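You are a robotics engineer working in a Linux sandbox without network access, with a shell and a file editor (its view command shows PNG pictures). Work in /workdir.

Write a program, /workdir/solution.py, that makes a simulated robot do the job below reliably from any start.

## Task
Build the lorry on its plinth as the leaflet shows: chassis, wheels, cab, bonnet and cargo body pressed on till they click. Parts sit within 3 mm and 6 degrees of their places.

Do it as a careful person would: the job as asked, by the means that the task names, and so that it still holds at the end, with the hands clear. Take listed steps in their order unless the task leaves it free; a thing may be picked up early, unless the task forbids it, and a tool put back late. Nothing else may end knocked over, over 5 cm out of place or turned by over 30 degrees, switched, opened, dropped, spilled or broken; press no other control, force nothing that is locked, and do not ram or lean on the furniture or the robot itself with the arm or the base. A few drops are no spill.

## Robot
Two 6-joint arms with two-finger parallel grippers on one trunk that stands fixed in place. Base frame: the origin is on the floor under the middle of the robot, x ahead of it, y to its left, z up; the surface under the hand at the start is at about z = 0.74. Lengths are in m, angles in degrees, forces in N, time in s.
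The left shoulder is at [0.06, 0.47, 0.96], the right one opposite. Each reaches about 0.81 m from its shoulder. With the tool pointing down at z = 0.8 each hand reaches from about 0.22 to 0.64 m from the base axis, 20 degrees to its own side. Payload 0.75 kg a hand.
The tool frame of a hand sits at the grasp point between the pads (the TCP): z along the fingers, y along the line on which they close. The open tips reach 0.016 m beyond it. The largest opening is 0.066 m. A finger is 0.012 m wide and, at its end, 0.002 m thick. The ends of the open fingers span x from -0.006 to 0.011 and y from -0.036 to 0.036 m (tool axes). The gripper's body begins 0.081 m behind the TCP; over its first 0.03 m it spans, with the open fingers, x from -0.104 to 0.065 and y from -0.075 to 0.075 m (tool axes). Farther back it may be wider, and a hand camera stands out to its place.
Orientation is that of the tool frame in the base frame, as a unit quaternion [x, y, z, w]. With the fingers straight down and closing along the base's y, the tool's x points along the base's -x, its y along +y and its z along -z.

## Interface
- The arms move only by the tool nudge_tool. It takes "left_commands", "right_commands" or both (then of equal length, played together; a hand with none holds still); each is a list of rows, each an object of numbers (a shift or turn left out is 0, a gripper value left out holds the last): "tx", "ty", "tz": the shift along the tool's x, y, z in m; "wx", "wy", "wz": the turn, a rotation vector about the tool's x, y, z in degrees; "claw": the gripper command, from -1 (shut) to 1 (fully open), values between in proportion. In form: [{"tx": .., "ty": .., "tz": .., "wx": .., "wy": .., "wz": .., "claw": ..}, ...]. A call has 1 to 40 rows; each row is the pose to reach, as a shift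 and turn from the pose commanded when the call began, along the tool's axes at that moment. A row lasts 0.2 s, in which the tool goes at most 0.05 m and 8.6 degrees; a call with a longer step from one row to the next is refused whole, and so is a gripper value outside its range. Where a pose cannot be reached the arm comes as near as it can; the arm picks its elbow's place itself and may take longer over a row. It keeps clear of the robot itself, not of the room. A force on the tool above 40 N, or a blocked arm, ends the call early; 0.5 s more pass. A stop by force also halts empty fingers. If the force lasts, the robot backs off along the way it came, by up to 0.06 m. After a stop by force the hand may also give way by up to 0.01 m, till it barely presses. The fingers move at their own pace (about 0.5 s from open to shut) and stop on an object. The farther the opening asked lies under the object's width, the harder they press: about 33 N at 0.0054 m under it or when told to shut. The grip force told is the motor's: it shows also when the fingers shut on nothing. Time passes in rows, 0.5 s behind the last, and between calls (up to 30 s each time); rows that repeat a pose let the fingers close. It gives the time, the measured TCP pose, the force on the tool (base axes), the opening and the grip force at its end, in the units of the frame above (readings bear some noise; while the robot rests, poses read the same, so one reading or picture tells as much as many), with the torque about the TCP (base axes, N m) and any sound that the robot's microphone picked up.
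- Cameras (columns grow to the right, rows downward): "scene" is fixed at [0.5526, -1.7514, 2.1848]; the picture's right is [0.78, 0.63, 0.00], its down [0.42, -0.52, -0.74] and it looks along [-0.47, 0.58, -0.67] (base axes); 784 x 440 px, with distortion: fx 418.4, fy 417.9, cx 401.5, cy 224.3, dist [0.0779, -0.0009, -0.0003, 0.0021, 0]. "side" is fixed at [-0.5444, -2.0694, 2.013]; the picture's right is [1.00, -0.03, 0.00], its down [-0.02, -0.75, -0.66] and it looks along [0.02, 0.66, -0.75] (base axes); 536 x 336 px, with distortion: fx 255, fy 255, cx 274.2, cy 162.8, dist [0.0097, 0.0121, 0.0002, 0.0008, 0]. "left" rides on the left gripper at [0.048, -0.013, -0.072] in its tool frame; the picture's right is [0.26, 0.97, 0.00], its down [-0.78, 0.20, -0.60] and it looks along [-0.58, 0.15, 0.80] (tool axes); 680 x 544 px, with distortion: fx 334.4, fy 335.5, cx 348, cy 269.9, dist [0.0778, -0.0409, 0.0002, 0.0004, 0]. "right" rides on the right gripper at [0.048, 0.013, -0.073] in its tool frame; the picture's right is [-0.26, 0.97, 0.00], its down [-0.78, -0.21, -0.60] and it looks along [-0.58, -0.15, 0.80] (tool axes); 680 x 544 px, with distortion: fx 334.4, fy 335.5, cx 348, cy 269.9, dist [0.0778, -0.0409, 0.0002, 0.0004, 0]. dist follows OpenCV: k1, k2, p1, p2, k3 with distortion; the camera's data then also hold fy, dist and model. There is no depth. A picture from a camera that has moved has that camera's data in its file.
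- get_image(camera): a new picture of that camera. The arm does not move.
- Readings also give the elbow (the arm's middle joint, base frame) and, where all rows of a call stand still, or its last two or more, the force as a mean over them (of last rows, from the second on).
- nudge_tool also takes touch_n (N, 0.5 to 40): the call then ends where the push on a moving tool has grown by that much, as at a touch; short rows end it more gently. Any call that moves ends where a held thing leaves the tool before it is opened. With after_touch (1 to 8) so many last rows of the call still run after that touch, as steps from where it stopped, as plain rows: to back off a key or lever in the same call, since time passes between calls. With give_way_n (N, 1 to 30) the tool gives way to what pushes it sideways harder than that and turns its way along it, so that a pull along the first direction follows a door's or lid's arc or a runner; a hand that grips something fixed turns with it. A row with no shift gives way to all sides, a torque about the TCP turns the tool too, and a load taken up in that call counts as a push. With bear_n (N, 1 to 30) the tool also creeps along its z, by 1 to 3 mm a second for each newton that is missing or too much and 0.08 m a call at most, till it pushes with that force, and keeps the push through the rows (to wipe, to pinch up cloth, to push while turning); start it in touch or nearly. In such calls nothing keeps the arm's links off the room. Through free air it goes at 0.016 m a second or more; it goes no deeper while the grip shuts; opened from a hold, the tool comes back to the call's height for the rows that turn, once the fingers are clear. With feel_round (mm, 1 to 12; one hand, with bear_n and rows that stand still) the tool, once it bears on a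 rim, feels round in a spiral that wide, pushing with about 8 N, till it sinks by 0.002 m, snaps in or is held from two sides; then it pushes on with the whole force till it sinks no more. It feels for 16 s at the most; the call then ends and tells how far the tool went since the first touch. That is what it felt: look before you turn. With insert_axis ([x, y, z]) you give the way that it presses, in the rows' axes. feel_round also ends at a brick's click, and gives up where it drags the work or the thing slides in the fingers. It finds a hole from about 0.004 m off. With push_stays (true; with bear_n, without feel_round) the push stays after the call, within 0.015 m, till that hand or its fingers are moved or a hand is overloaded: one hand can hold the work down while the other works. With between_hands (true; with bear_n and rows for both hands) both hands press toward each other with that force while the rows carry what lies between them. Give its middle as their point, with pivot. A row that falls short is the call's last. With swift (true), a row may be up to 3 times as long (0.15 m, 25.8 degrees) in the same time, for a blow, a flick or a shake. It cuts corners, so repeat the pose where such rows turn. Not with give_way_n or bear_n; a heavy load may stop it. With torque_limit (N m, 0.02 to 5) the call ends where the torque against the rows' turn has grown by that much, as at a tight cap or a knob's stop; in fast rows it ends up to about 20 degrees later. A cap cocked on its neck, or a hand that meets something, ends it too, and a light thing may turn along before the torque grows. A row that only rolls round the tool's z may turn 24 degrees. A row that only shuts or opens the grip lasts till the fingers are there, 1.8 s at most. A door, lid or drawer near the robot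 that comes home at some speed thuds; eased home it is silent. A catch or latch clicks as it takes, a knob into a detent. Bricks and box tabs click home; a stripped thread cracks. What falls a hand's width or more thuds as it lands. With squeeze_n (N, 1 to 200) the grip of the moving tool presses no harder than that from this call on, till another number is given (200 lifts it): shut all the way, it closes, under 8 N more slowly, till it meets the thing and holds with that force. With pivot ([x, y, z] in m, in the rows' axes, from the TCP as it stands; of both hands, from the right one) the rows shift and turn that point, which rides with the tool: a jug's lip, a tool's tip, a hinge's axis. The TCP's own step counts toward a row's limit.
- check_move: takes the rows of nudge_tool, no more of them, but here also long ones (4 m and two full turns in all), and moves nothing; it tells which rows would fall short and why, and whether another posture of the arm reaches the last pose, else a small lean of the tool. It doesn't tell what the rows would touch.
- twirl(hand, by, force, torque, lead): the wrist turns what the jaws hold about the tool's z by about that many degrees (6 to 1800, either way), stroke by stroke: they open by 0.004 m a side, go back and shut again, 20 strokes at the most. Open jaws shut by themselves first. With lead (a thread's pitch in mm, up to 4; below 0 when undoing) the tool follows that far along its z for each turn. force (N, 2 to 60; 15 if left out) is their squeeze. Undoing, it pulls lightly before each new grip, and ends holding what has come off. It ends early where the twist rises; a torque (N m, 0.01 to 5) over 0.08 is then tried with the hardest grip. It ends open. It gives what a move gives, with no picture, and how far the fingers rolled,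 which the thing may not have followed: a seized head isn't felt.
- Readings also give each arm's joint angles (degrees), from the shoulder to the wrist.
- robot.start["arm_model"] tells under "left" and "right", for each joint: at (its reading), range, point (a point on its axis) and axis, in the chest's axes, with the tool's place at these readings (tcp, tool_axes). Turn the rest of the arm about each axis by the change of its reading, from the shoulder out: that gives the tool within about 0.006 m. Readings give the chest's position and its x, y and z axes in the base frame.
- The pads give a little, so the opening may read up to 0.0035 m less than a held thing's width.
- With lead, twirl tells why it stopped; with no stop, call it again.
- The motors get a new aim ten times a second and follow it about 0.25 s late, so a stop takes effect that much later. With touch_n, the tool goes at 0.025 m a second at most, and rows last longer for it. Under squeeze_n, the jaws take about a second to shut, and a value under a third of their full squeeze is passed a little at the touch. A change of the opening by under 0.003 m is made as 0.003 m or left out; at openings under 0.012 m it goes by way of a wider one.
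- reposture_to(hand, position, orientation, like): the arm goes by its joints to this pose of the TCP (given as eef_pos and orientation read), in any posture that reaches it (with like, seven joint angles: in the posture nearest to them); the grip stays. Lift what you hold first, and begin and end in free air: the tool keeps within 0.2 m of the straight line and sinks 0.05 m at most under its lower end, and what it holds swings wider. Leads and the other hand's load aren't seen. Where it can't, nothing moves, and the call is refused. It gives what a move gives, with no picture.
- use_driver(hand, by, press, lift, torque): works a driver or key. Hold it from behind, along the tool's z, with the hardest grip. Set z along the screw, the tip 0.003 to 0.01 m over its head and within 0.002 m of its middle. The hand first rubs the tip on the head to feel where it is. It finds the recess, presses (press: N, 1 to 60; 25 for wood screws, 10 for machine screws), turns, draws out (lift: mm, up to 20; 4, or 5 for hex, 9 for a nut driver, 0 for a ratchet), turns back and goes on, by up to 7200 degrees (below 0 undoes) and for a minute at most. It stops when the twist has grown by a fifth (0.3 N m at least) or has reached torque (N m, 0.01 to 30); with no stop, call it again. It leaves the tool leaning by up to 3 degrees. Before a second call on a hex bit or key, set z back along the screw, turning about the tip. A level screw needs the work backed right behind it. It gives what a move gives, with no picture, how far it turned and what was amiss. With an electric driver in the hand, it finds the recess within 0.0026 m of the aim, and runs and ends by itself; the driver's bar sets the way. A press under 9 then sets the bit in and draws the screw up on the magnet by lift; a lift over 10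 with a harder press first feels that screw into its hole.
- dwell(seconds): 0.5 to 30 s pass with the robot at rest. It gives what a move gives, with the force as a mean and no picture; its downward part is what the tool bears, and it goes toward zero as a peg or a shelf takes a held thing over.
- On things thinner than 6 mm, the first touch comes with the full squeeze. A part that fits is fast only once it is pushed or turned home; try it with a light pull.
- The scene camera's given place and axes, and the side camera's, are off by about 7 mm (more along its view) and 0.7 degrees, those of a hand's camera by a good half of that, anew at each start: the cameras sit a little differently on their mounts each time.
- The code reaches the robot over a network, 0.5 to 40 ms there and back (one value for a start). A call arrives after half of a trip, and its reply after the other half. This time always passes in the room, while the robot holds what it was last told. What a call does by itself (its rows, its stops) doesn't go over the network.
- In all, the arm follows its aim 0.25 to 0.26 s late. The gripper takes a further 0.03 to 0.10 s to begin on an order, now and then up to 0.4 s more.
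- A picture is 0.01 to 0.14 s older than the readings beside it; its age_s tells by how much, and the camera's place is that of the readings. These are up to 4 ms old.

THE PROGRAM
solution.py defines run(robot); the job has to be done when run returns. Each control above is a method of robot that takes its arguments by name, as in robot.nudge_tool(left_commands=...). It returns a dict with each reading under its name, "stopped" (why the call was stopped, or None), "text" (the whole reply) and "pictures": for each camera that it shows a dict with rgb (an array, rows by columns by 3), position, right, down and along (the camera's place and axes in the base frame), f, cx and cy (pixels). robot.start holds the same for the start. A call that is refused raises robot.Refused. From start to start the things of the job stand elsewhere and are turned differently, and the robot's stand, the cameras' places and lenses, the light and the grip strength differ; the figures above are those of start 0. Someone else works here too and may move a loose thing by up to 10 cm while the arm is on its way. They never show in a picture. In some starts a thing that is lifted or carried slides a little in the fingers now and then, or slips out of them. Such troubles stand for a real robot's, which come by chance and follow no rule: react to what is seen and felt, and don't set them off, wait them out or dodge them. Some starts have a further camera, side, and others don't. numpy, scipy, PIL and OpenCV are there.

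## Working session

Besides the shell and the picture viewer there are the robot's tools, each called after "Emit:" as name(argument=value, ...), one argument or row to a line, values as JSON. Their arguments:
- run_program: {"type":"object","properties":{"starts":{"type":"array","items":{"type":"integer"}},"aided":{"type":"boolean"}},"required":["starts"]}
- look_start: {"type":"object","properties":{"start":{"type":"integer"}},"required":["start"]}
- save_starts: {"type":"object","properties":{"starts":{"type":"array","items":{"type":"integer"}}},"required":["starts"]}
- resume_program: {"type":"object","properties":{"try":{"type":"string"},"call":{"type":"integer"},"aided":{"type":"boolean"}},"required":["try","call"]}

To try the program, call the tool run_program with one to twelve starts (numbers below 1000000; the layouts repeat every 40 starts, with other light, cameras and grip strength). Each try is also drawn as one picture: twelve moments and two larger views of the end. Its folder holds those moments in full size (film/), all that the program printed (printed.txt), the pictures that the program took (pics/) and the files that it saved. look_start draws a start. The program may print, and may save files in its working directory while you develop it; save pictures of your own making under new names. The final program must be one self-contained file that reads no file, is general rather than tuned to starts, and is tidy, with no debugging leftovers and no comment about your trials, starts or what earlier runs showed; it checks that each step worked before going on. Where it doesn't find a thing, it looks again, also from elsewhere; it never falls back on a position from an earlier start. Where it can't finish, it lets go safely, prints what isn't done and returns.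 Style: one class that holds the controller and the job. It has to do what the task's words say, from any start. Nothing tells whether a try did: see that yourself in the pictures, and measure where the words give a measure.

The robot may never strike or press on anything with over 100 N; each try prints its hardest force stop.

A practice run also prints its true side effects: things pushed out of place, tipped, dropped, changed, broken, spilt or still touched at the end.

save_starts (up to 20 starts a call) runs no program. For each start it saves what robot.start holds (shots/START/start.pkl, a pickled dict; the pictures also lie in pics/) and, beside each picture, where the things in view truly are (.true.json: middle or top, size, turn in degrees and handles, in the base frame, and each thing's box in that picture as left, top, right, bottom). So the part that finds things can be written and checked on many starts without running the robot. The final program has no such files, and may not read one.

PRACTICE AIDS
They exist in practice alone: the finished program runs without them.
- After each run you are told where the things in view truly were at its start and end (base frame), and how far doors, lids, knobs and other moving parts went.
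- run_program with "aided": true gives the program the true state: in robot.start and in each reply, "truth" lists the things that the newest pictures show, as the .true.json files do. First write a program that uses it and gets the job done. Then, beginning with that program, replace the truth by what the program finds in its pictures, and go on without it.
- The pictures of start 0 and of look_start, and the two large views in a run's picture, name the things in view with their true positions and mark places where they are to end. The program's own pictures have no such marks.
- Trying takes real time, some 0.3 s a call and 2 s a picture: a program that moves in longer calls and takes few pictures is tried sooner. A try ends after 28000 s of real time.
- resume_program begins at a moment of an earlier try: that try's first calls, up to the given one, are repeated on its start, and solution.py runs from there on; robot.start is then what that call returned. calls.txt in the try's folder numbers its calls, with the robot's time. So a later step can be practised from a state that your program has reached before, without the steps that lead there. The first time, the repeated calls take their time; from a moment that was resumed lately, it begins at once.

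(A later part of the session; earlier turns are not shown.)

```bash
cd /workdir; cat src/d_arm.py src/g_move.py
```

```text
# ---------------------------------------------------------------- the arm (side 1 is the left one; degrees)

TABLE = 0.74
UPPER_ARM, FOREARM, HAND, CRANK = 0.30594, 0.3, 0.1997, 11.31
JOINT_LOW, JOINT_HIGH = np.array([-100, -95, 22, -140, 9, -170]), np.array([120, 68, 165, 140, 122, 170])
JOINT_ZERO = np.array([0, 0.09, -0.11, 0, 0.04, -0.06])
FULL_OPENING = 0.066
PINCH_POINT = np.array([0.0036, 0, 0.012])
TIP_CORNERS = np.array([[x, y, 0.0157] for x in (-0.0014, 0.0086) for y in (-0.002, 0.002)])
# How far each joint gives under load, in degrees per N m.
COMPLIANCE = np.array([0.39, 0.145, 0.18, 0.8, 0.32, 4.5])
# For creeping: how far each joint's aim can lead it before it slips, and how readily it is used.
STICTION, NIMBLENESS = np.array([0.2, 1.1, 0.25, 0.22, 0.35, 0.25]), np.array([0.5, 1, 0.3, 1, 1, 1])


def about(axis, degrees):
    """Turns about a unit axis by any array of angles."""
    K, angles = np.cross(np.eye(3), axis), np.radians(degrees)[..., None, None]
    return np.eye(3) + np.sin(angles) * K + (1 - np.cos(angles)) * (K @ K)


def forward(side, q):
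    """The tool pose for one or many sets of joint angles, with each joint's axis and a point on it."""
    q = np.asarray(q, float)
    waist = about(Z, -side * q[..., 0])
    fore = waist @ about(Y, q[..., 1] + q[..., 2])
    rolled = fore @ about(Z, -side * q[..., 3])
    tool = np.tile(np.eye(4), q.shape[:-1] + (1, 1))
    tool[..., :3, :3] = rolled @ about(Y, q[..., 4]) @ about(Z, -side * q[..., 5])
    shoulder = np.zeros(q.shape[:-1] + (3,)) + [0.06, 0.47 * side, 0.96]
    elbow = shoulder + (waist @ about(Y, q[..., 1] + CRANK))[..., 2] * UPPER_ARM
    wrist = elbow + fore[..., 2] * FOREARM
    tool[..., :3, 3] = wrist + tool[..., :3, 2] * HAND
    axes = [-side * waist[..., 2], waist[..., 1], waist[..., 1], -side * fore[..., 2], rolled[..., 1], -side * tool[..., :3, 2]]
    return Record(tool=tool, axes=np.stack(axes, -2), points=np.stack([shoulder, shoulder, elbow, wrist, wrist, wrist], -2))


def joints_for(side, T):
    """Joint angles for one or many tool poses; out of reach, the elbow comes out straight."""
    wrist = T[..., :3, 3] - T[..., :3, 2] * HAND - [0.06, 0.47 * side, 0.96]
    cosine = ((wrist ** 2).sum(-1) - UPPER_ARM ** 2 - FOREARM ** 2) / (2 * UPPER_ARM * FOREARM)
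    bend = np.arccos(np.clip(cosine, -1, 1))
    waist = np.degrees(np.arctan2(wrist[..., 1], wrist[..., 0]))
    lift = np.degrees(np.arctan2(np.hypot(wrist[..., 0], wrist[..., 1]), wrist[..., 2])
                      - np.arctan2(FOREARM * np.sin(bend), UPPER_ARM + FOREARM * np.cos(bend)))
    M = np.swapaxes(about(Z, waist) @ about(Y, lift + np.degrees(bend)), -1, -2) @ T[..., :3, :3]
    roll, pitch, spin = np.degrees([np.arctan2(M[..., 1, 2], M[..., 0, 2]), np.arccos(np.clip(M[..., 2, 2], -1, 1)),
                                    np.arctan2(M[..., 2, 1], -M[..., 2, 0])])
    return np.stack([-side * waist, lift - CRANK, np.degrees(bend) + CRANK, -side * roll, pitch, -side * spin], -1)


def point_rates(side, q, point):
    """How far a point in the tool's axes moves, and how far the tool turns, for a degree of each joint."""
    chain = forward(side, q)
    return np.radians(np.c_[np.cross(chain.axes, apply(chain.tool, point) - chain.points), chain.axes].T)


def fused(side, T, angles):
    """The joint angles that best fit a rounded tool pose and rounded joint readings."""
    q = joints_for(side, T)
    rates = point_rates(side, q, np.zeros(3)) * np.repeat([1000, 50], 3)[:, None]
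    return q + np.linalg.solve(rates.T @ rates + np.eye(6), np.clip(angles - q, -0.3, 0.3))


def joint_room(q):
    return np.minimum(q - JOINT_LOW, JOINT_HIGH - q).min(-1)


def gravity_load(side, q):
    """The weight of the arm as a torque on each joint, per unit of the tool's reach."""
    chain = forward(side, q)
    masses = np.stack([chain.points[..., 2, :], chain.points[..., 3, :], chain.tool[..., :3, 3]], -2)
    carried = np.array([[0, 0, 0], [1.5, 1.2, 0.6], [0, 1.2, 0.6], [0, 0, 3], [0, 0, 3], [0, 0, 0]])
    levers = carried @ masses - carried.sum(1)[:, None] * chain.points
    return (np.cross(levers, -Z) * chain.axes).sum(-1)


def give(side, q, force, point):
    """How far the joints give when a point in the tool's axes pushes with a force."""
    chain = forward(side, q)
    levers = (chain.tool @ np.r_[point, 1])[..., None, :3] - chain.points
    return (np.cross(levers, force) * chain.axes).sum(-1) * COMPLIANCE


def downward_turns():
    """Tool orientations of all spins that lean by up to 50 degrees from straight down."""
    leans = [turn(Z, heading) @ turn(Y, 180 - lean) for lean in range(0, 51, 10) for heading in range(0, 360, 20 if lean else 360)]
    return (np.array(leans)[:, None] @ about(Z, np.arange(0, 360, 22.5))).reshape(-1, 3, 3)


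def opening_for(width, play):
    return float(np.clip(width + 2 * play, 0.013, FULL_OPENING))


def camera_mount(side):
    u, _, v = np.linalg.svd(np.array([[0.257 * side, 0.9665, 0], [-0.775, 0.206 * side, -0.597], [-0.577, 0.153 * side, 0.802]]).T)
    return pose((0.0477, -0.0125 * side, -0.0725), u @ v)


def finger_solids():
    """One finger, with y counted outward from its tip's inner face."""
    cuts = [((-1.4, 8.6), (-0.1, 1.9), 15.7), ((-19.1, 17.9), (5, 23.3), -32), ((-26, 24.5), (6.5, 26), -41),
            ((-27, 27.5), (7, 26.5), -48), ((-24, 23), (7.5, 26.5), -55), ((-24, 23), (7.5, 26.5), -78)]
    rings = [box(x, y, (z, z), 'finger')[0] for x, y, z in cuts]
    return [(a, b, 'finger') for a, b in zip(rings, rings[1:])]


def hand_solids():
    """Rail, motor, housing, camera and wrist."""
    return [box((-27, 25), span(78), (-101, -77), 'finger'), box((-40, 20), span(22), (-135, -101), 'finger'),
            box((-112, -40), span(23), (-138, -95), 'finger'), box((36, 68), span(26), (-93, -77), 'finger'),
            box((50, 68), span(26), (-77, -62), 'finger'), box(span(38), span(38), (-215, -135), 'finger')]


def skin(solids, spacing):
    """Points all over the faces of four-sided solids, in metres."""
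    points = []
    for a, b, _ in solids:
        sizes = [max(np.linalg.norm(r[j] - r[0]) for r in (a, b)) for j in (1, 3)] + [np.linalg.norm(b[0] - a[0])]
        grid = np.stack(np.meshgrid(*[np.linspace(0, 1, int(size / spacing) + 2) for size in sizes]), -1).reshape(-1, 3)
        u, v, w = grid[(grid % 1 == 0).any(1)].T[..., None]
        low, high = (r[0] + u * (r[1] - r[0]) + v * (r[3] - r[0]) for r in (a, b))
        points.append(low + w * (high - low))
    points = np.vstack(points) / 1000
    return points[cKDTree(points).indices]


def clearance(items, poses, points, radii, limit):
    """For balls that take each of many poses, the least gap to the (shape, pose) items, up to limit."""
    least, count = np.full(len(poses), limit), -(-len(points) // 40)
    picks = np.resize(np.arange(len(points)), (count, min(40, len(points))))
    points, radii = points[picks], np.broadcast_to(radii, len(points))[picks]
    middles = (points.min(1) + points.max(1)) / 2
    reaches = (np.linalg.norm(points - middles[:, None], axis=2) + radii).max(1)[:, None] + limit
    for form, T in items:
        relative = inverse(T) @ poses
        local = middles @ np.swapaxes(relative[:, :3, :3], 1, 2) + relative[:, None, :3, 3]
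        k, group = np.nonzero(((local + reaches > form.low) & (local - reaches < form.high)).all(2) & (least[:, None] > -0.01))
        if not len(k):
            continue
        local = (points[group] @ np.swapaxes(relative[k, :3, :3], 1, 2) + relative[k, None, :3, 3]).reshape(-1, 3)
        k, radius = np.repeat(k, picks.shape[1]), radii[group].ravel()
        near = ((local > form.low - limit - radii.max()) & (local < form.high + limit + radii.max())).all(1)
        k, radius, local = k[near], radius[near], local[near]
        for planes, low, high in zip(form.planes, form.lows, form.highs) if len(k) else ():
            near = ((local > low - limit - radius.max()) & (local < high + limit + radius.max())).all(1)
            np.minimum.at(least, k[near], (local[near] @ planes[:, :3].T - planes[:, 3]).max(1) - radius[near])
    return least


def sights_along(along, distance):
    """Ways to look at a point, each a direction, a distance and a cost, that come near the one that is wanted."""
    along = unit(along)
    leaning = [turn(axis, lean) @ along for axis in (X, Y, X + Y, X - Y) for lean in (-30, -15, 15, 30)]
    return [(direction, distance * scale, (1 - direction @ along) * 2500 + abs(scale - 1) * 300)
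            for direction in leaning + [along] for scale in (1, 0.8, 1.25, 1.6)]

    # ------------------------------------------------------------ moving

    def play(self, tracks):
        """Sends (arm, commanded poses) tracks in step; tells whether they ran to their end."""
        length = max(len(poses) for _, poses in tracks)
        for begin in range(0, length, 40):
            rows, ends = {}, []
            for arm, poses in tracks:
                poses = [poses[min(k, len(poses) - 1)] for k in range(begin, min(begin + 40, length))]
                shifts = [gap(arm.command, T) * ([1] * 3 + [180 / np.pi] * 3) for T in poses]
                rows[arm.name + '_commands'] = [
                    dict(zip(('tx', 'ty', 'tz', 'wx', 'wy', 'wz'), map(float, v)), claw=arm.claw) for v in shifts]
                ends.append(poses[-1])
            self.read(self.robot.nudge_tool(**rows))
            text, stopped = self.reply['text'], self.reply['stopped']
            for (arm, _), end in zip(tracks, ends):
                arm.command = arm.reading if stopped else end
                arm.adrift |= bool(stopped) or 'out of reach' in text
            if stopped:
                return False
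        return True

    def drive(self, tracks):
        """Plays tracks that have to run to their end."""
        if not self.play([(arm, self.bridged(arm.command, poses)) for arm, poses in tracks]):
            raise RuntimeError(self.reply['stopped'])

    def lead(self, arm, q, drift):
        """How far the command has to lead soft joints that drift up (1), down (-1) or not at all."""
        sag = np.array([[[0, 0.85, 0.2, 0.2, 0.2, 0]], [[0, 0.3, 0.2, 0.2, 0.2, 0]]]) * gravity_load(arm.side, q)
        falling, rising = arm.lag[:, None] - sag
        return (rising + falling) / 2 + drift * (rising - falling) / 2

    def track(self, arm, waypoints, pace, force=np.zeros(3)):
        """Commanded poses that take the readings through the waypoints, and the joints' drift at the end."""
        path = [arm.q]
        for q in waypoints:
            tools = forward(arm.side, np.linspace(path[-1], q, 9)).tool
            strides = np.linalg.norm(np.reshape([gap(A, B) for A, B in zip(tools, tools[1:])], (-1, 2, 3)), axis=2)
            path += list(np.linspace(path[-1], q, int(8 * (strides / [0.032, 0.11]).max() / pace) + 2)[1:])
        drifts = [np.zeros(6)]
        for change in np.diff(path, axis=0):
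            drifts.append(np.clip(drifts[-1] + change / 0.1, -1, 1))
        path, drifts = np.array(path[1:] + path[-1:] * 2), np.array(drifts[1:] + drifts[-1:] + drifts[:1])
        commands = path + self.lead(arm, path, drifts) + give(arm.side, path, force, TIP_CORNERS.mean(0))
        return forward(arm.side, commands).tool, drifts[-2]

    @staticmethod
    def bridged(start, poses):
        """The poses, with others in between wherever a row would be too long."""
        rows = [start]
        for T in poses:
            last, v = rows[-1], gap(rows[-1], T)
            count = int(max(np.linalg.norm(v[:3]) / 0.048, np.linalg.norm(v[3:]) / 0.145)) + 1
            rows += [last @ step(v * k / count) for k in range(1, count + 1)]
        return rows[1:]

    def follow(self, arm, waypoints, pace=1.0, learn=True):
        poses, drift = self.track(arm, waypoints, pace)
        self.drive([(arm, poses)])
        if learn:
            arm.lag += 0.3 * np.clip(waypoints[-1] - arm.q, -0.4, 0.4) * np.array([drift == -1, drift == 1])

    def line(self, arm, T):
        """Waypoints of the straight way to T, as far as the arm reaches."""
        start = self.tool(arm)
        v = gap(start, T)
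        count = int(np.linalg.norm(v[:3]) / 0.012) + 1
        q = self.joints(arm, np.array([start @ step(v * k / count) for k in range(1, count + 1)]))
        return list(q[np.cumprod(joint_room(q) > -4) > 0]) or [arm.q]

    def settle(self, arm, T, within=0.0007):
        """Goes straight to a pose nearby, and corrects until the readings agree."""
        for _ in range(4):
            error = gap(self.tool(arm), T)
            if np.linalg.norm(error[:3]) < within and np.linalg.norm(error[3:]) < within * 12:
                return
            self.follow(arm, self.line(arm, T), 0.4)

    def open_to(self, arm, width):
        arm.claw = float(np.clip(2 * width / FULL_OPENING - 1, -1, 1))
        self.drive([(arm, [arm.command] * 2)])

    def park(self, arm):
        """Takes an arm out of the way; there, an absolute move makes its commanded pose known again."""
        if arm.command is not None and np.abs(arm.q - PARK).max() > 4:
            self.travel(arm, PARK)
        if arm.adrift:
            arm.command, arm.adrift = forward(arm.side, PARK).tool, False
            self.read(self.robot.reposture_to(
                hand=arm.name, position=arm.command[:3, 3].tolist(), like=np.insert(PARK, 2, 0).tolist(),
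                orientation=Rotation.from_matrix(arm.command[:3, :3]).as_quat().tolist()))

    def exert(self, arm, T, force, point):
        """Pushes with a point of the tool, so that the tool keeps the pose T for all that its joints give."""
        q = self.joints(arm, T)[None]
        bend = give(arm.side, q, force, point)
        command = forward(arm.side, q + bend + self.lead(arm, q, np.clip(bend / 0.2, -1, 1))).tool[0]
        self.drive([(arm, [arm.command @ step(gap(arm.command, command) / 2), command, command])])

    def push(self, arm, way, point, forces):
        """Pushes straight along a way, harder and harder, till it clicks or gives way; tells whether it clicked."""
        start, extra, clicks = self.tool(arm), np.zeros(3), self.clicks
        for force in forces:
            shift = self.tool(arm)[:3, 3] - start[:3, 3]
            if self.clicks > clicks or np.linalg.norm(shift) > 0.008:
                break
            self.exert(arm, pose(way * (shift @ way)) @ start, way * force + extra, point)
            extra = np.clip(extra + 0.6 * np.clip(way * force + arm.force, -5, 5), -10, 10)
        return self.clicks > clicks

    def lean(self, arm, degrees):
        """Sets the joints' aims so far from where they would rest."""
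        q = arm.q[None]
        self.drive([(arm, forward(arm.side, q + self.lead(arm, q, 0) + degrees).tool)])

    def relax(self, arm, force=np.zeros(3)):
        self.lean(arm, give(arm.side, arm.q, force, PINCH_POINT))

    def creep(self, arm, T, point, way, radius):
        """Edges a point of the tool along a way to where it is at T, barely pressing; circles where it catches."""
        across, offset = np.linalg.svd(way[None])[2][1:], np.zeros(3)
        extra, keenness, last, mark, stuck, loads = np.zeros(6), 1.0, arm.q, np.inf, 0, []
        while True:
            tool = self.tool(arm)
            error = apply(T, point) - apply(tool, point)
            left, stuck = error @ way, stuck + 1
            if left < mark - 0.0006:
                offset = way * left - error if stuck > 12 and radius else offset
                mark, stuck = left, 0
            loads.append(-arm.force @ way)
            load = loads[-1] - np.clip(np.median(loads[:5]), -2, 2)
            self.trace(left, error - way * left, load, keenness, stuck)
            angle = np.sqrt(3.3 * max(stuck - 8, 0))
            circling = np.array([np.cos(angle), np.sin(angle)]) @ across * angle * 0.00014
            if left < -0.001 or left < 0.0012 and (load > 3 or stuck > 5) or stuck > 12 and angle * 0.00014 > radius:
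                return self.relax(arm, way * 1.5 * (left < 0.0012))
            aside, ease = error - way * left + offset + circling * bool(radius), np.clip(1 - load / 4, -1.5, 1)
            ahead = 0.0012 * np.clip(1.3 - np.linalg.norm(aside) / 0.0006, 0.1, 1) * max(ease, -0.3)
            twist = tool[:3, :3] @ gap(tool, T)[3:]
            twist = 0.3 * (twist - np.clip(twist, -0.005, 0.005))
            scale = np.repeat([1000, 110], 3)
            rates = point_rates(arm.side, arm.q, point) * scale[:, None] * NIMBLENESS
            solve = NIMBLENESS[:, None] * np.linalg.solve(rates.T @ rates + 0.6 * np.eye(6), rates.T) * scale
            change, sinking = solve @ np.r_[aside + way * ahead, twist], np.clip(solve[1, :3] @ way / 60, -1, 1)
            extra = np.where((np.abs(arm.q - last) > 0.07) | (extra * change < 0), 0, extra)
            extra = np.clip(extra + change * [0.4, 0.8, 0.4, 0.4, 0.4, 0.4], -STICTION * 0.4 - 0.3, STICTION * 0.4 + 0.3)
            keenness, last = np.clip(keenness + 0.25 * ease, -0.4, 1), arm.q
            urge = 0.45 * np.clip(change / 0.05, -1, 1)
            urge[1] = urge[1] * (1 - abs(sinking)) + 0.8 * keenness * sinking
            self.lean(arm, urge * STICTION + extra)

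    # ------------------------------------------------------------ keeping clear

    def limbs(self, arm, q=None):
        """An arm's fingers, hand and forearm as obstacles."""
        q = arm.q if q is None else q
        chain = forward(arm.side, q + self.misreading(arm, q))
        along = Rotation.align_vectors([chain.points[3] - chain.points[2]], [Z])[0].as_matrix()
        return self.fingers(chain.tool, arm.width) + [
            (self.forms['hand'], chain.tool), (self.forms['forearm'], pose(chain.points[2], along))]

    def obstacles(self, but=()):
        return [self.table, self.platform, self.leaflet] + self.items(but)

    def hand_balls(self, width):
        """The hand as balls in the tool's axes; they grow with the distance from the fingertips."""
        finger = self.finger_skin + Y * width / 2
        points = np.vstack([finger, finger * [1, -1, 1], self.hand_skin])
        return points, np.interp(-points[:, 2], [0.0, 0.04, 0.1], [0, 0.002, 0.006])

    def room(self, arm, q, width, items, limit=0.008, load=None):
        """The least gap between the items and an arm, with the body that it holds, at each of many readings."""
        chain = forward(arm.side, q + self.misreading(arm, q))
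        points, radii = self.hand_balls(width)
        if load:
            extra = apply(load.T, load.form.points[load.form.lottery < 0.25])
            points, radii = np.vstack([points, extra]), np.r_[radii, np.zeros(len(extra))]
        forearms = pose(chain.points[:, 2], chain.axes[:, 3, :, None] * -arm.side * Z)
        return np.minimum(clearance(items, chain.tool, points, radii, limit),
                          clearance(items, forearms, np.linspace(0 * Z, FOREARM * Z, 8), 0.04, limit))

    def route(self, arm, q):
        """Waypoints of the lowest clear way to a reading; none where there is no such way."""
        items, options = self.obstacles([arm.held]) + self.limbs(self.other(arm)), []
        for height in (0, 0.05, 0.1, 0.16, 0.22):
            top = max(self.tool(arm)[2, 3], self.tool(arm, q)[2, 3]) + height
            route = [arm.q] + [self.raised(arm, end, top) for end in (arm.q, q) if height] + [q]
            path = np.vstack([np.linspace(a, b, int(np.abs(b - a).max() / 1.5) + 2) for a, b in zip(route, route[1:])])
            gaps = self.room(arm, path, arm.width, items, 0.025, arm.held)
            tips = self.tool(arm, path)[:, :3, 3]
            wanted = np.minimum(*[gaps[k] - 0.002 + 0.15 * np.linalg.norm(tips - tips[k], axis=1) for k in (0, -1)])
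            if gaps.min() > min(gaps[0], gaps[-1], 0.002) - 0.001:
                options.append(((gaps - np.minimum(wanted, 0.024)).min(), route))
                if options[-1][0] > 0:
                    break
        return max(options, key=lambda option: option[0])[1][1:] if options else []

    def travel(self, arm, q):
        route = self.route(arm, q)
        if not route:
            raise RuntimeError('no clear way')
        self.follow(arm, route)

    def raised(self, arm, q, level):
        """A reading with the tool above where it is at q: straight up as far as it reaches, then from the shoulder."""
        T = self.tool(arm, q)
        for share in (1, 0.7, 0.4, 0):
            higher = self.joints(arm, pose(Z * share * (level - T[2, 3])) @ T)
            if joint_room(higher) > -3 and np.abs(higher - q).max() < 50:
                break
        reach = np.hypot(T[0, 3] - 0.06, T[1, 3] - 0.47 * arm.side)
        return higher - np.eye(6)[1] * np.degrees((1 - share) * (level - T[2, 3]) / reach)

    def face(self, arm, target, sights, turned=0.0, avoid=()):
        """Makes the camera look at a point, by the cheapest sight that the arm can take; tells whether it could."""
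        lens, tools, costs = arm.mount @ pose(rotation=turn(X, 16)), [], []
        for direction, distance, cost in sights:
            rolls = Rotation.align_vectors([direction], [Z])[0].as_matrix() @ about(Z, np.arange(0, 360, 15))
            tools += list(pose(target - direction * distance, rolls) @ inverse(lens))
            costs += [cost] * len(rolls)
        q = self.joints(arm, np.array(tools))
        costs = costs + 0.7 * np.abs(q[:, 3]) + 0.5 * np.abs(q[:, 5] - turned) + 1e4 * (joint_room(q) < 4)
        items = self.obstacles([arm.held]) + self.limbs(self.other(arm)) + list(avoid)
        for some in np.array_split(np.argsort(costs)[:(costs < 1e4).sum()], 20):
            clear = some[self.room(arm, q[some], arm.width, items, 0.03, arm.held) > 0.029] if len(some) else some
            route = self.route(arm, q[clear[0]]) if len(clear) else []
            if route:
                self.follow(arm, route)
                return True
        return False

    def watch(self, holder, carrier, T):
        """Brings the free hand to where it sees a part go onto its carrier at T; returns the arms that see it."""
        arm, body, spot = self.other(holder), holder.held, (T @ holder.held.T)[:3, 3]
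        marks = [apply(self.where(thing), thing.form.points) for thing in (body, carrier)]
        marks = [points[np.argsort(np.linalg.norm(points - spot, axis=1) * self.random.random(len(points)))[:120]]
                 for points in marks]
        items, own = self.items() + self.limbs(holder), unit(spot - (T @ holder.mount)[:3, 3])
        directions = [turn(Z, heading) @ turn(Y, dip) @ X for heading in range(0, 360, 20) for dip in (22, 36, 50)]
        merits = []
        for direction in directions:
            eye = spot - direction * 0.2
            shown = [(cast(items, eye, unit(points - eye)).t > np.linalg.norm(points - eye, axis=1) - 0.001).mean()
                     for points in marks]
            merits.append(np.sqrt(np.prod(np.add(shown, 0.01))) * (0.3 + np.linalg.norm(np.cross(direction, own))))
        sights = [(direction, distance, 300 * (1 - merit / max(merits)) + 900 * distance)
                  for direction, merit in zip(directions, merits) for distance in (0.17, 0.21, 0.26, 0.32)]
        ahead = [limb for back in (0, HOVER) for limb in self.limbs(holder, self.joints(holder, T @ pose(-Z * back)))]
        self.open_to(arm, FULL_OPENING)
        return [holder, arm] if self.face(arm, spot, sights, avoid=ahead) else [holder]

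    def back_off(self, arm):
        """Draws the hand back along its fingers or upward, whichever is clearer."""
        T, items = self.tool(arm), self.obstacles([arm.held])
        ways = [self.line(arm, pose(way * HOVER) @ T) for way in (-T[:3, 2], unit(Z - T[:3, 2]), Z)]
        gaps = [self.room(arm, np.array(way), arm.width, items, 0.002, arm.held).min() + 1e-4 * len(way) for way in ways]
        self.follow(arm, ways[int(np.argmax(gaps))], 0.3, learn=False)
```

```bash
cd /workdir; cat src/i_job.py
```

```text
    # ------------------------------------------------------------ pressing and sliding

    def touch(self, arm, T, normal):
        """Brings the shut fingertips to just before a surface, where T would touch it."""
        self.open_to(arm, 0)
        self.travel(arm, self.joints(arm, pose(normal * 0.006 + Z * LIFT) @ T))
        before = self.where(self.plinth)
        self.observe([arm], WIDE_FIT)
        T = self.where(self.plinth) @ inverse(before) @ T
        self.settle(arm, pose(normal * 0.005) @ T, 0.001)
        self.observe([arm])
        self.settle(arm, pose(normal * 0.001) @ T, 0.001)

    def withdraw(self, arm, normal):
        self.relax(arm)
        self.follow(arm, self.line(arm, pose(normal * 0.005) @ self.tool(arm)), 0.3, learn=False)
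        self.follow(arm, self.line(arm, pose(Z * LIFT) @ self.tool(arm)), 0.4)

    def poke(self, arms, points, normal, forces):
        """Presses with the fingertips on the handiest of some (point, cost) pairs; returns the arm, still pressing."""
        options = [(cost + extra, T, arm) for arm in arms for point, extra in points
                   for cost, T in [self.fingertip_pose(arm, point, normal)]]
        cost, T, arm = min(options, key=lambda option: option[0])
        if not np.isfinite(cost):
            raise RuntimeError('no way to press')
        if len(arms) > 1:
            self.park(self.other(arm))
        self.park(arm) if arm.adrift else None
        self.touch(arm, T, normal)
        self.push(arm, -normal, TIP_CORNERS.mean(0), forces)
        return arm

    def brace(self, arm, index):
        """Holds the plinth down opposite a wheel, so that pressing the wheel on does not slide it."""
        wheel = STEPS[index][1][0] / 1000
        points = [(apply(self.plinth.T, (x, -0.058 * np.sign(STEPS[index][1][1]), 0.0117)), 12 * abs(x - wheel))
                  for x in (-0.055, -0.025, 0.005, 0.04)]
        self.poke([arm], points, Z, BRACE_FORCES)

    def riders(self, slab):
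        """A slab with all that stands on it."""
        loose = [part for part in self.parts if part.found and part.parent is None]
        return [slab] + [part for part in self.parts if self.rides(part, slab)] + [
            part for part in loose if (np.abs(apply(inverse(slab.T), self.middle(part))[:2]) < slab.form.high[:2]).all()]

    def slides_freely(self, slab, goal):
        rim = slab.form.points[(slab.form.solid == 0) & (slab.form.points[:, 2] < 0.001) & (slab.form.lottery < 0.2)]
        way = np.array([slab.T @ step(gap(slab.T, goal) * share) for share in np.linspace(0, 1, 6)])
        gaps = clearance([self.platform] + self.items(self.riders(slab)), way, rim + Z * 0.005, 0.0, 0.008)
        return gaps.min() > gaps[0] - 0.003

    def shove(self, slab, goal):
        """Slides the plinth or a mat to a pose, held by its edges between the fingertips of both hands."""
        for arm in self.arms:
            self.park(arm)
        riders, start, half = self.riders(slab), slab.T, slab.form.highs[0]
        normals = [start[:3, 1] * arm.side for arm in self.arms]
        options = [[self.fingertip_pose(arm, apply(start, (x, half[1] * arm.side, half[2] * 0.58)), normal, riders,
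                                        goal @ inverse(start)) for arm, normal in zip(self.arms, normals)] + [(x * x / half[1], None)]
                   for x in (0.03, 0, -0.03, -0.06, -0.1, -0.14)]
        holds = min(options, key=lambda option: sum(cost for cost, _ in option))
        if not np.isfinite(sum(cost for cost, _ in holds)):
            raise RuntimeError('no way to take hold of the ' + slab.kind)
        holds = [inverse(start) @ T for _, T in holds[:2]]
        for arm, hold, normal in zip(self.arms, holds, normals):
            self.touch(arm, slab.T @ hold, normal)
        start, motion = slab.T, gap(slab.T, goal)
        drag = unit(goal[:3, 3] - start[:3, 3]) * half[2] * 450
        way = start @ np.array([step(motion * share) for share in np.linspace(0, 1, int(np.linalg.norm(motion[:3]) / 0.005) + 4)])
        for poses, squeeze, pull in ((way[:1], 0.4, 0), (way[:1], 1, 0), (way[1:], 1, 1), (way[-1:], 0, 0)):
            self.drive([(arm, self.track(arm, self.joints(arm, poses @ hold), 9, drag * pull - normal * SQUEEZE * squeeze)[0])
                        for arm, hold, normal in zip(self.arms, holds, normals)])
        for body in riders:
            if body.parent is None:
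                body.T = goal @ inverse(start) @ body.T
                self.doubt(body, (8, 8, 0.1 if body is slab else 1), (0.02, 0.02, 3))
        for arm, normal in zip(self.arms, normals):
            self.withdraw(arm, normal)
        for arm in self.arms:
            self.park(arm)
        self.find_slab(slab, riders)

    def find_slab(self, slab, riders=()):
        """Finds the plinth or a mat again after it has moved, and takes the loose things on it along."""
        arm = self.left if slab.T[1, 3] > 0 else self.right
        arm = self.other(arm) if self.other(arm).held else arm
        start, loose = slab.T, [body for body in riders[1:] if body.parent is None]
        for body in loose:
            body.hidden = True
        slab.sure = False
        for along, turned in SPOT_VIEWS:
            if not self.face(arm, slab.T[:3, 3], sights_along(np.array(along) * [1, arm.side, 1], 0.36), turned):
                continue
            if slab.sure:
                self.observe([arm], WIDE_FIT)
                break
            self.doubt(slab, (15, 15, 0.1), (0.02, 0.02, 5))
            views = self.observe([arm], WIDEST_FIT)
            if slab.score < GOOD_FIT:
                slab.T = self.match_slab(views[0], slab, PAINTS[slab.form.paints[0]], start[:3, 3], 0.12)
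                self.doubt(slab, (15, 15, 0.1), (0.02, 0.02, 5))
                self.observe([arm], WIDEST_FIT, [slab])
            slab.sure = slab.score > GOOD_FIT - 0.05
        for body in loose:
            body.T, body.hidden = slab.T @ inverse(start) @ body.T, False
            self.doubt(body, (2, 2, 1), (1, 1, 3))
        self.park(arm)

    # ------------------------------------------------------------ handling parts

    def carrier(self, index):
        return self.parts[CARRIERS[index]] if index else self.plinth

    def place(self, index):
        """Where a part belongs, reckoned from the body that carries it."""
        nominal = [pose(np.array(place) / 1000, turn(X, angle)) for _, place, angle, _ in STEPS] + [np.eye(4)]
        return self.where(self.carrier(index)) @ inverse(nominal[CARRIERS[index]]) @ nominal[index]

    def misfit(self, index):
        """How far a part is from its place: sideways, in height and in degrees."""
        body = self.parts[index]
        place, middle = self.place(index), pose(centre(body.form))
        errors = np.array([gap(place @ twin @ middle, self.where(body) @ middle) for twin in body.form.grasps.twins])
        errors[:, 5] *= body.kind not in ROUND
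        error = errors[np.linalg.norm(errors[:, 3:], axis=1).argmin()]
        return np.linalg.norm(error[:2]), error[2], np.degrees(np.linalg.norm(error[3:]))

    def widest(self, arm, body, T, width, play):
        """The widest opening, up to some play, with which the fingers clear all but a part on their way to T."""
        q = self.joints(arm, T @ pose(np.outer([0, 0.012, 0.025, HOVER], -Z)))
        for share in (1, 0.7, 0.5, 0.35, 0.2):
            opening = opening_for(width, play * share)
            if self.room(arm, q, opening, self.obstacles([body] * (share < 0.6))).min() > 0.002 * share:
                break
        return opening

    def pick(self, body, grasp, lift):
        arm, body.T = grasp.arm, body.T @ grasp.start

        def target(back):
            return self.where(body) @ grasp.tool @ pose(-Z * back)

        self.open_to(arm, self.widest(arm, body, target(0), grasp.width, 0.012))
        self.travel(arm, self.joints(arm, target(HOVER)))
        self.doubt(body, (3, 3, 1), (2, 2, 4))
        for back, schedule in ((0.02, WIDE_FIT), (0, FINE_FIT), (0, FINE_FIT)):
            expected = self.middle(body)
            self.observe([arm], schedule)
            if body.score < 0.3 or np.linalg.norm(self.middle(body) - expected) > 0.012:
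                body.found = body.sure = False
                raise RuntimeError('the ' + body.kind + ' is not where it was')
            self.settle(arm, target(back), 0.0015)
        self.open_to(arm, 0)
        if abs(arm.width - grasp.width + 0.0012) > min(0.004, 0.55 * grasp.width):
            body.sure = False
            self.open_to(arm, opening_for(grasp.width, 0.004))
            raise RuntimeError('the fingers missed the ' + body.kind)
        self.attach(body, arm)
        arm.grip = grasp.width
        body.T = inverse(grasp.tool @ inverse(step(gap(inverse(body.T), grasp.tool) * [1, 0, 1, 0, 1, 0])))
        self.follow(arm, self.line(arm, pose(lift) @ self.tool(arm)), 0.4)

    def holding(self, arm):
        return arm.width > max(arm.grip - 0.006, 0.3 * arm.grip)

    def inspect(self, eyes, share=1.0):
        """Looks how the part sits in the first of some hands after it may have slipped, and where the plinth is."""
        arm, body = eyes[0], eyes[0].held
        if not self.holding(arm):
            raise RuntimeError('the ' + body.kind + ' has slipped out')
        self.shake(body, *SLIP * share / 4)
        self.shake(self.plinth, *SLIDE * share / 10)
        self.fade(arm, 10 * share)
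        self.observe(eyes, WIDE_FIT, [body, self.plinth])

    def check_grip(self, arm, poses):
        """Makes sure that the hand can take these poses."""
        q = self.joints(arm, np.array(poses))
        if joint_room(q).min() < -3 or self.room(arm, q, arm.width, self.obstacles([arm.held])).min() < -0.0025:
            raise RuntimeError('the ' + arm.held.kind + ' sits badly in the fingers')

    def let_go(self, eyes, parent):
        arm, body = eyes[0], eyes[0].held
        opening = self.widest(arm, body, self.tool(arm), arm.grip, 0.006)
        self.attach(body, parent)
        self.open_to(arm, opening)
        self.follow(arm, self.line(arm, self.tool(arm) @ pose(-Z * HOVER)), 0.4)
        self.doubt(body, 1.5, 2)
        self.observe(eyes, FINE_FIT, [body])

    def set_down(self, arm, stop):
        body = arm.held

        def target(level):
            return pose(Z * level) @ stop @ inverse(body.T)

        self.travel(arm, self.joints(arm, target(0.015)))
        self.inspect([arm])
        self.check_grip(arm, [target(0)])
        self.settle(arm, target(0.004), 0.0015)
        self.creep(arm, target(0), apply(body.T, centre(body.form)), -Z, 0)
        self.let_go([arm], None)
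        body.sure = body.score > 0.4

    def set_aside(self, arm):
        """Puts the held part on the table, as nearly on one of its sides as the present grasp allows."""
        body, form = arm.held, arm.held.form
        turns = self.pokes @ body.T[:3, :3]
        ups = np.array([R[2] @ twin[:3, :3] for R, _ in form.rests for twin in form.grasps.twins])
        heights = -(turns[:, 2] @ (np.vstack(form.corners) - centre(form)).T).min(1)
        stops = np.array([pose(spot + np.outer(heights, Z), turns) @ pose(-centre(form)) for spot in self.free_spots(body)])
        costs = self.awkwardness(arm, stops @ inverse(body.T), Z * LIFT) - 60 * (turns[:, 2] @ ups.T).max(1) - turns[:, 2, 2]
        stops = stops.reshape(-1, 4, 4)[np.argsort(costs.ravel())[:min(np.isfinite(costs).sum(), 400)]]
        gaps = [self.room(arm, self.joints(arm, stops @ inverse(body.T) @ pose(-Z * back)), opening_for(arm.grip, 0.002),
                          self.obstacles([body])) for back in (0, 0.02, HOVER)]
        clear = np.flatnonzero(np.min(gaps, 0) > 0.001)
        if not len(clear):
            raise RuntimeError('no place to put the ' + body.kind)
        self.set_down(arm, stops[clear[0]])

    # ------------------------------------------------------------ the job

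    def lower(self, index, arm, twin):
        """Takes the held part down onto its pegs or into its slot; returns the arms that watch it."""
        body, depth = arm.held, STEPS[index][3] / 1000
        slack = 0.0 if index not in CLICKS else 0.003 if body.kind == 'wheel' else 0.002

        def target(level):
            return self.place(index) @ pose(Z * level) @ twin @ inverse(body.T)

        def height():
            return apply(inverse(self.place(index)), self.where(body)[:3, 3])[2]

        self.travel(arm, self.joints(arm, target(depth + 0.015)))
        self.inspect([arm])
        eyes = self.watch(arm, self.carrier(index), target(0))
        self.inspect(eyes, 0.5)
        if self.plinth.score < 0.35:
            self.plinth.sure = False
            raise RuntimeError('the plinth is not where it was')
        for enough in (slack + 0.003, slack + 0.004, depth - 0.003):
            self.check_grip(arm, [target(level) for level in (0, depth / 2, depth)])
            self.settle(arm, target(depth + 0.004), 0.001)
            self.observe(eyes)
            self.note('before', gap(self.place(index) @ twin, self.where(body)))
            self.settle(arm, target(depth + 0.004), 0.0015)
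            catches = 0
            while catches < 2:
                level = 0.01 if height() > 0.03 and not catches else slack
                self.creep(arm, target(level), body.T[:3, 3], -self.place(index)[:3, 2], 0.002 * catches)
                self.inspect(eyes, 0.5)
                self.note('crept', gap(self.place(index) @ twin, self.where(body)))
                catches += height() > level + 0.0015 or level == slack
                if height() < (slack + 0.0015 if catches < 2 else enough):
                    return eyes
            way = self.place(index)[:3, 2] * (depth + 0.007 - height())
            self.follow(arm, self.line(arm, pose(way) @ self.tool(arm)), 0.2, learn=False)
            self.inspect(eyes)
        raise RuntimeError('the ' + body.kind + ' does not go down')

    def press_home(self, index, eyes=()):
        """Presses a part on till it clicks: in the grip of the first of some hands, or else with a fingertip."""
        body, up, clicks = self.parts[index], self.place(index)[:3, 2], self.clicks
        arms, helper = self.arms, None
        if body.kind == 'wheel':
            arms = eyes[:1] or [self.left if up[1] > 0 else self.right]
            eyes, helper = eyes[:1], self.other(arms[0])
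            self.brace(helper, index)
        if eyes:
            self.push(eyes[0], -up, body.T[:3, 3], CLICK_FORCES[:-2])
            self.relax(eyes[0], -up * 4)
            self.inspect(eyes)
            self.let_go(eyes, self.carrier(index))
        if self.clicks <= clicks and self.seated(index, 0.004):
            point = apply(self.where(body), np.array(CLICKS[index]) / 1000)
            arm = self.poke(arms, [(point, 0)], up, CLICK_FORCES)
            self.withdraw(arm, up)
            self.shake(body, 1, 1)
            self.shake(self.plinth, *SLIDE / 5)
            self.observe([arm], WIDE_FIT, [self.plinth])
        body.clicked = self.clicks > clicks
        if helper:
            self.withdraw(helper, Z)
            self.park(helper)

    def insert(self, index, grasp):
        arm, body = grasp.arm, self.parts[index]
        eyes = self.lower(index, arm, grasp.end)
        if index in CLICKS and np.linalg.norm(apply(inverse(body.T), PINCH_POINT)[:2]) < 0.012:
            self.press_home(index, eyes)
        else:
            self.let_go(eyes, self.carrier(index))

    def seated(self, index, slack=0.0):
        aside, height, angle = self.misfit(index)
        return self.parts[index].score > 0.3 and aside < 0.0022 and abs(height) < 0.002 + slack and angle < 4.5

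    def confirm(self, index):
        """Checks a part that was let go at its place, from more sides if it looks wrong, and gets its click."""
        body = self.parts[index]
        slack = 0.004 * (index in CLICKS)
        if not body.clicked and not self.seated(index, slack):
            self.doubt(body, 3, 5)
            self.look_round(self.middle(body), 0.2)
        if slack and not body.clicked and self.seated(index, slack):
            self.press_home(index)
        self.note(f'result {np.round(np.array(self.misfit(index)) * [1e3, 1e3, 1], 1)} score {body.score:.2f} click {body.clicked}')
        if not body.clicked and not self.seated(index, -slack / 4):
            body.found = body.sure = body.score > 0.35
            raise RuntimeError('the ' + body.kind + ' is not seated')
        body.T, body.fitted = inverse(self.where(body.parent)) @ self.place(index), True
        self.doubt(body, 0.4, (0.6, 0.6, 1))

    def end_ratings(self, index):
        goal = self.place(index)
        return self.both_ratings(self.parts[index], goal, goal[:3, 2] * (STEPS[index][3] / 1000 + 0.015), DROP_PLAY)

    def better_station(self, index, starts, ends):
        """Where to slide the plinth if a part's place is awkward to reach; None if it had best stay."""
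        body, here = self.parts[index], self.plinth.T

        def cost(ratings):
            alone = min((rating.costs + body.form.grasps.costs).min() for rating in ratings)
            return alone if alone < AWKWARD else min(self.best_grasp(body, starts, ratings).cost - 2, alone + 2)

        best = cost(ends) - 1, None
        if best[0] < AWKWARD - 1:
            return None
        x = max(self.table[1][0, 3] - (0.14 if self.parts[8].fitted else 0.08), 0.35)
        for aside, yaw in [(aside, yaw) for aside in (0, -0.02, 0.02) for yaw in (0, -8, 8)]:
            station = pose((x, (self.mats[0].T[1, 3] + self.mats[1].T[1, 3]) / 2 + aside, TABLE), turn(Z, yaw))
            if self.slides_freely(self.plinth, station):
                self.plinth.T = station
                option = cost(self.end_ratings(index)) + 20 * abs(aside) + 0.04 * abs(yaw), station
                self.plinth.T, best = here, option if option[0] < best[0] else best
        return best[1]

    def draw_mat(self, parts):
        """Draws the right mat nearer if one of these parts lies on it out of reach."""
        mat = self.mats[1]

        def reach(body, shift):
            grasps = body.form.grasps
            tools = pose(shift) @ body.T @ grasps.twins @ grasps.tools[:, None]
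            return min((self.awkwardness(arm, tools, Z * LIFT).min(1) + grasps.costs).min() for arm in self.arms)

        parts = [body for body in self.riders(mat)[1:] if any(body is part for part in parts)]
        for shift in np.outer([0, 0.04, 0.06, 0.08], -X):
            parts = [body for body in parts if reach(body, shift) > AWKWARD - 1]
            if not parts:
                break
        goal = pose(shift) @ mat.T
        if shift.any() and goal[0, 3] > mat.home[0, 3] - 0.1 and self.slides_freely(mat, goal):
            self.shove(mat, goal)

    def fit(self, index):
        """One go at a step: it ends with the part fitted, or lying better for the next go."""
        body = self.parts[index]
        if not self.plinth.sure:
            self.find_slab(self.plinth)
        if not body.sure:
            self.locate(body)
        lift = Z * LIFT
        if self.misfit(index)[0] < 0.008:
            lift = self.place(index)[:3, 2] * (STEPS[index][3] / 1000 + 0.015)
        starts, ends = self.both_ratings(body, self.where(body), lift, PICK_PLAY), self.end_ratings(index)
        station = self.better_station(index, starts, ends)
        if station is not None:
            self.note('station', gap(self.plinth.T, station))
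            return self.shove(self.plinth, station)
        grasp = self.plan(body, starts, ends)
        self.note(f'plan {grasp.arm.name} {grasp.cost:.1f} regrasp {grasp.stop is not None}', gap(np.eye(4), grasp.tool))
        if not np.isfinite(grasp.cost):
            body.sure = False
            self.draw_mat([body])
            raise RuntimeError('no way to grasp the ' + body.kind)
        for arm in self.arms:
            if arm is not grasp.arm or arm.adrift:
                self.park(arm)
        alike = np.linalg.norm(body.form.grasps.tools - grasp.tool, axis=(1, 2)) < 0.45
        body.shunned, body.clicked = body.shunned + 0.7 * alike, False
        self.pick(body, grasp, lift)
        if grasp.stop is not None:
            return self.set_down(grasp.arm, grasp.stop @ grasp.end)
        self.insert(index, grasp)
        self.confirm(index)

    def recover(self):
        """After a setback: frees the hands, puts down what they hold and takes them out of the way."""
        for arm in self.arms:
            if arm.held and not self.holding(arm):
                arm.held.found = arm.held.sure = False
                self.attach(arm.held, None)
            if np.abs(arm.q - PARK).max() > 4:
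                self.relax(arm)
                self.back_off(arm)
        for arm in sorted(self.arms, key=lambda arm: bool(arm.held)):
            self.park(arm)
            if arm.held:
                self.set_aside(arm)
                self.park(arm)

    def persist(self, action, done, goes):
        """Repeats an action, recovering from its setbacks, until it is done or the goes are used up."""
        trouble = None
        for _ in range(goes):
            if done():
                break
            try:
                if trouble:
                    self.recover()
                trouble = None
                action()
            except (RuntimeError, ValueError, self.robot.Refused) as setback:
                trouble = setback
                self.setback(setback)
        return done()

    def at_home(self, slab):
        error = gap(slab.home, slab.T)
        return np.linalg.norm(error[:3]) < 0.025 and abs(error[5]) < np.radians(12)

    def build(self):
        self.find_parts(self.survey())
        slabs = [self.plinth, self.mats[1]]
        for slab in slabs:
            slab.home = slab.T
        self.draw_mat(self.parts)
        for index, body in enumerate(self.parts):
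            self.tag = f'{index} {body.kind}'
            if not self.persist(lambda: self.fit(index), lambda: body.fitted, 6):
                print('Not done: step', index, body.kind)
                break
        self.tag = 'end'
        for slab in slabs:
            self.persist(lambda: self.shove(slab, slab.home), lambda: self.at_home(slab), 3)
        for arm in self.arms:
            self.park(arm)
```

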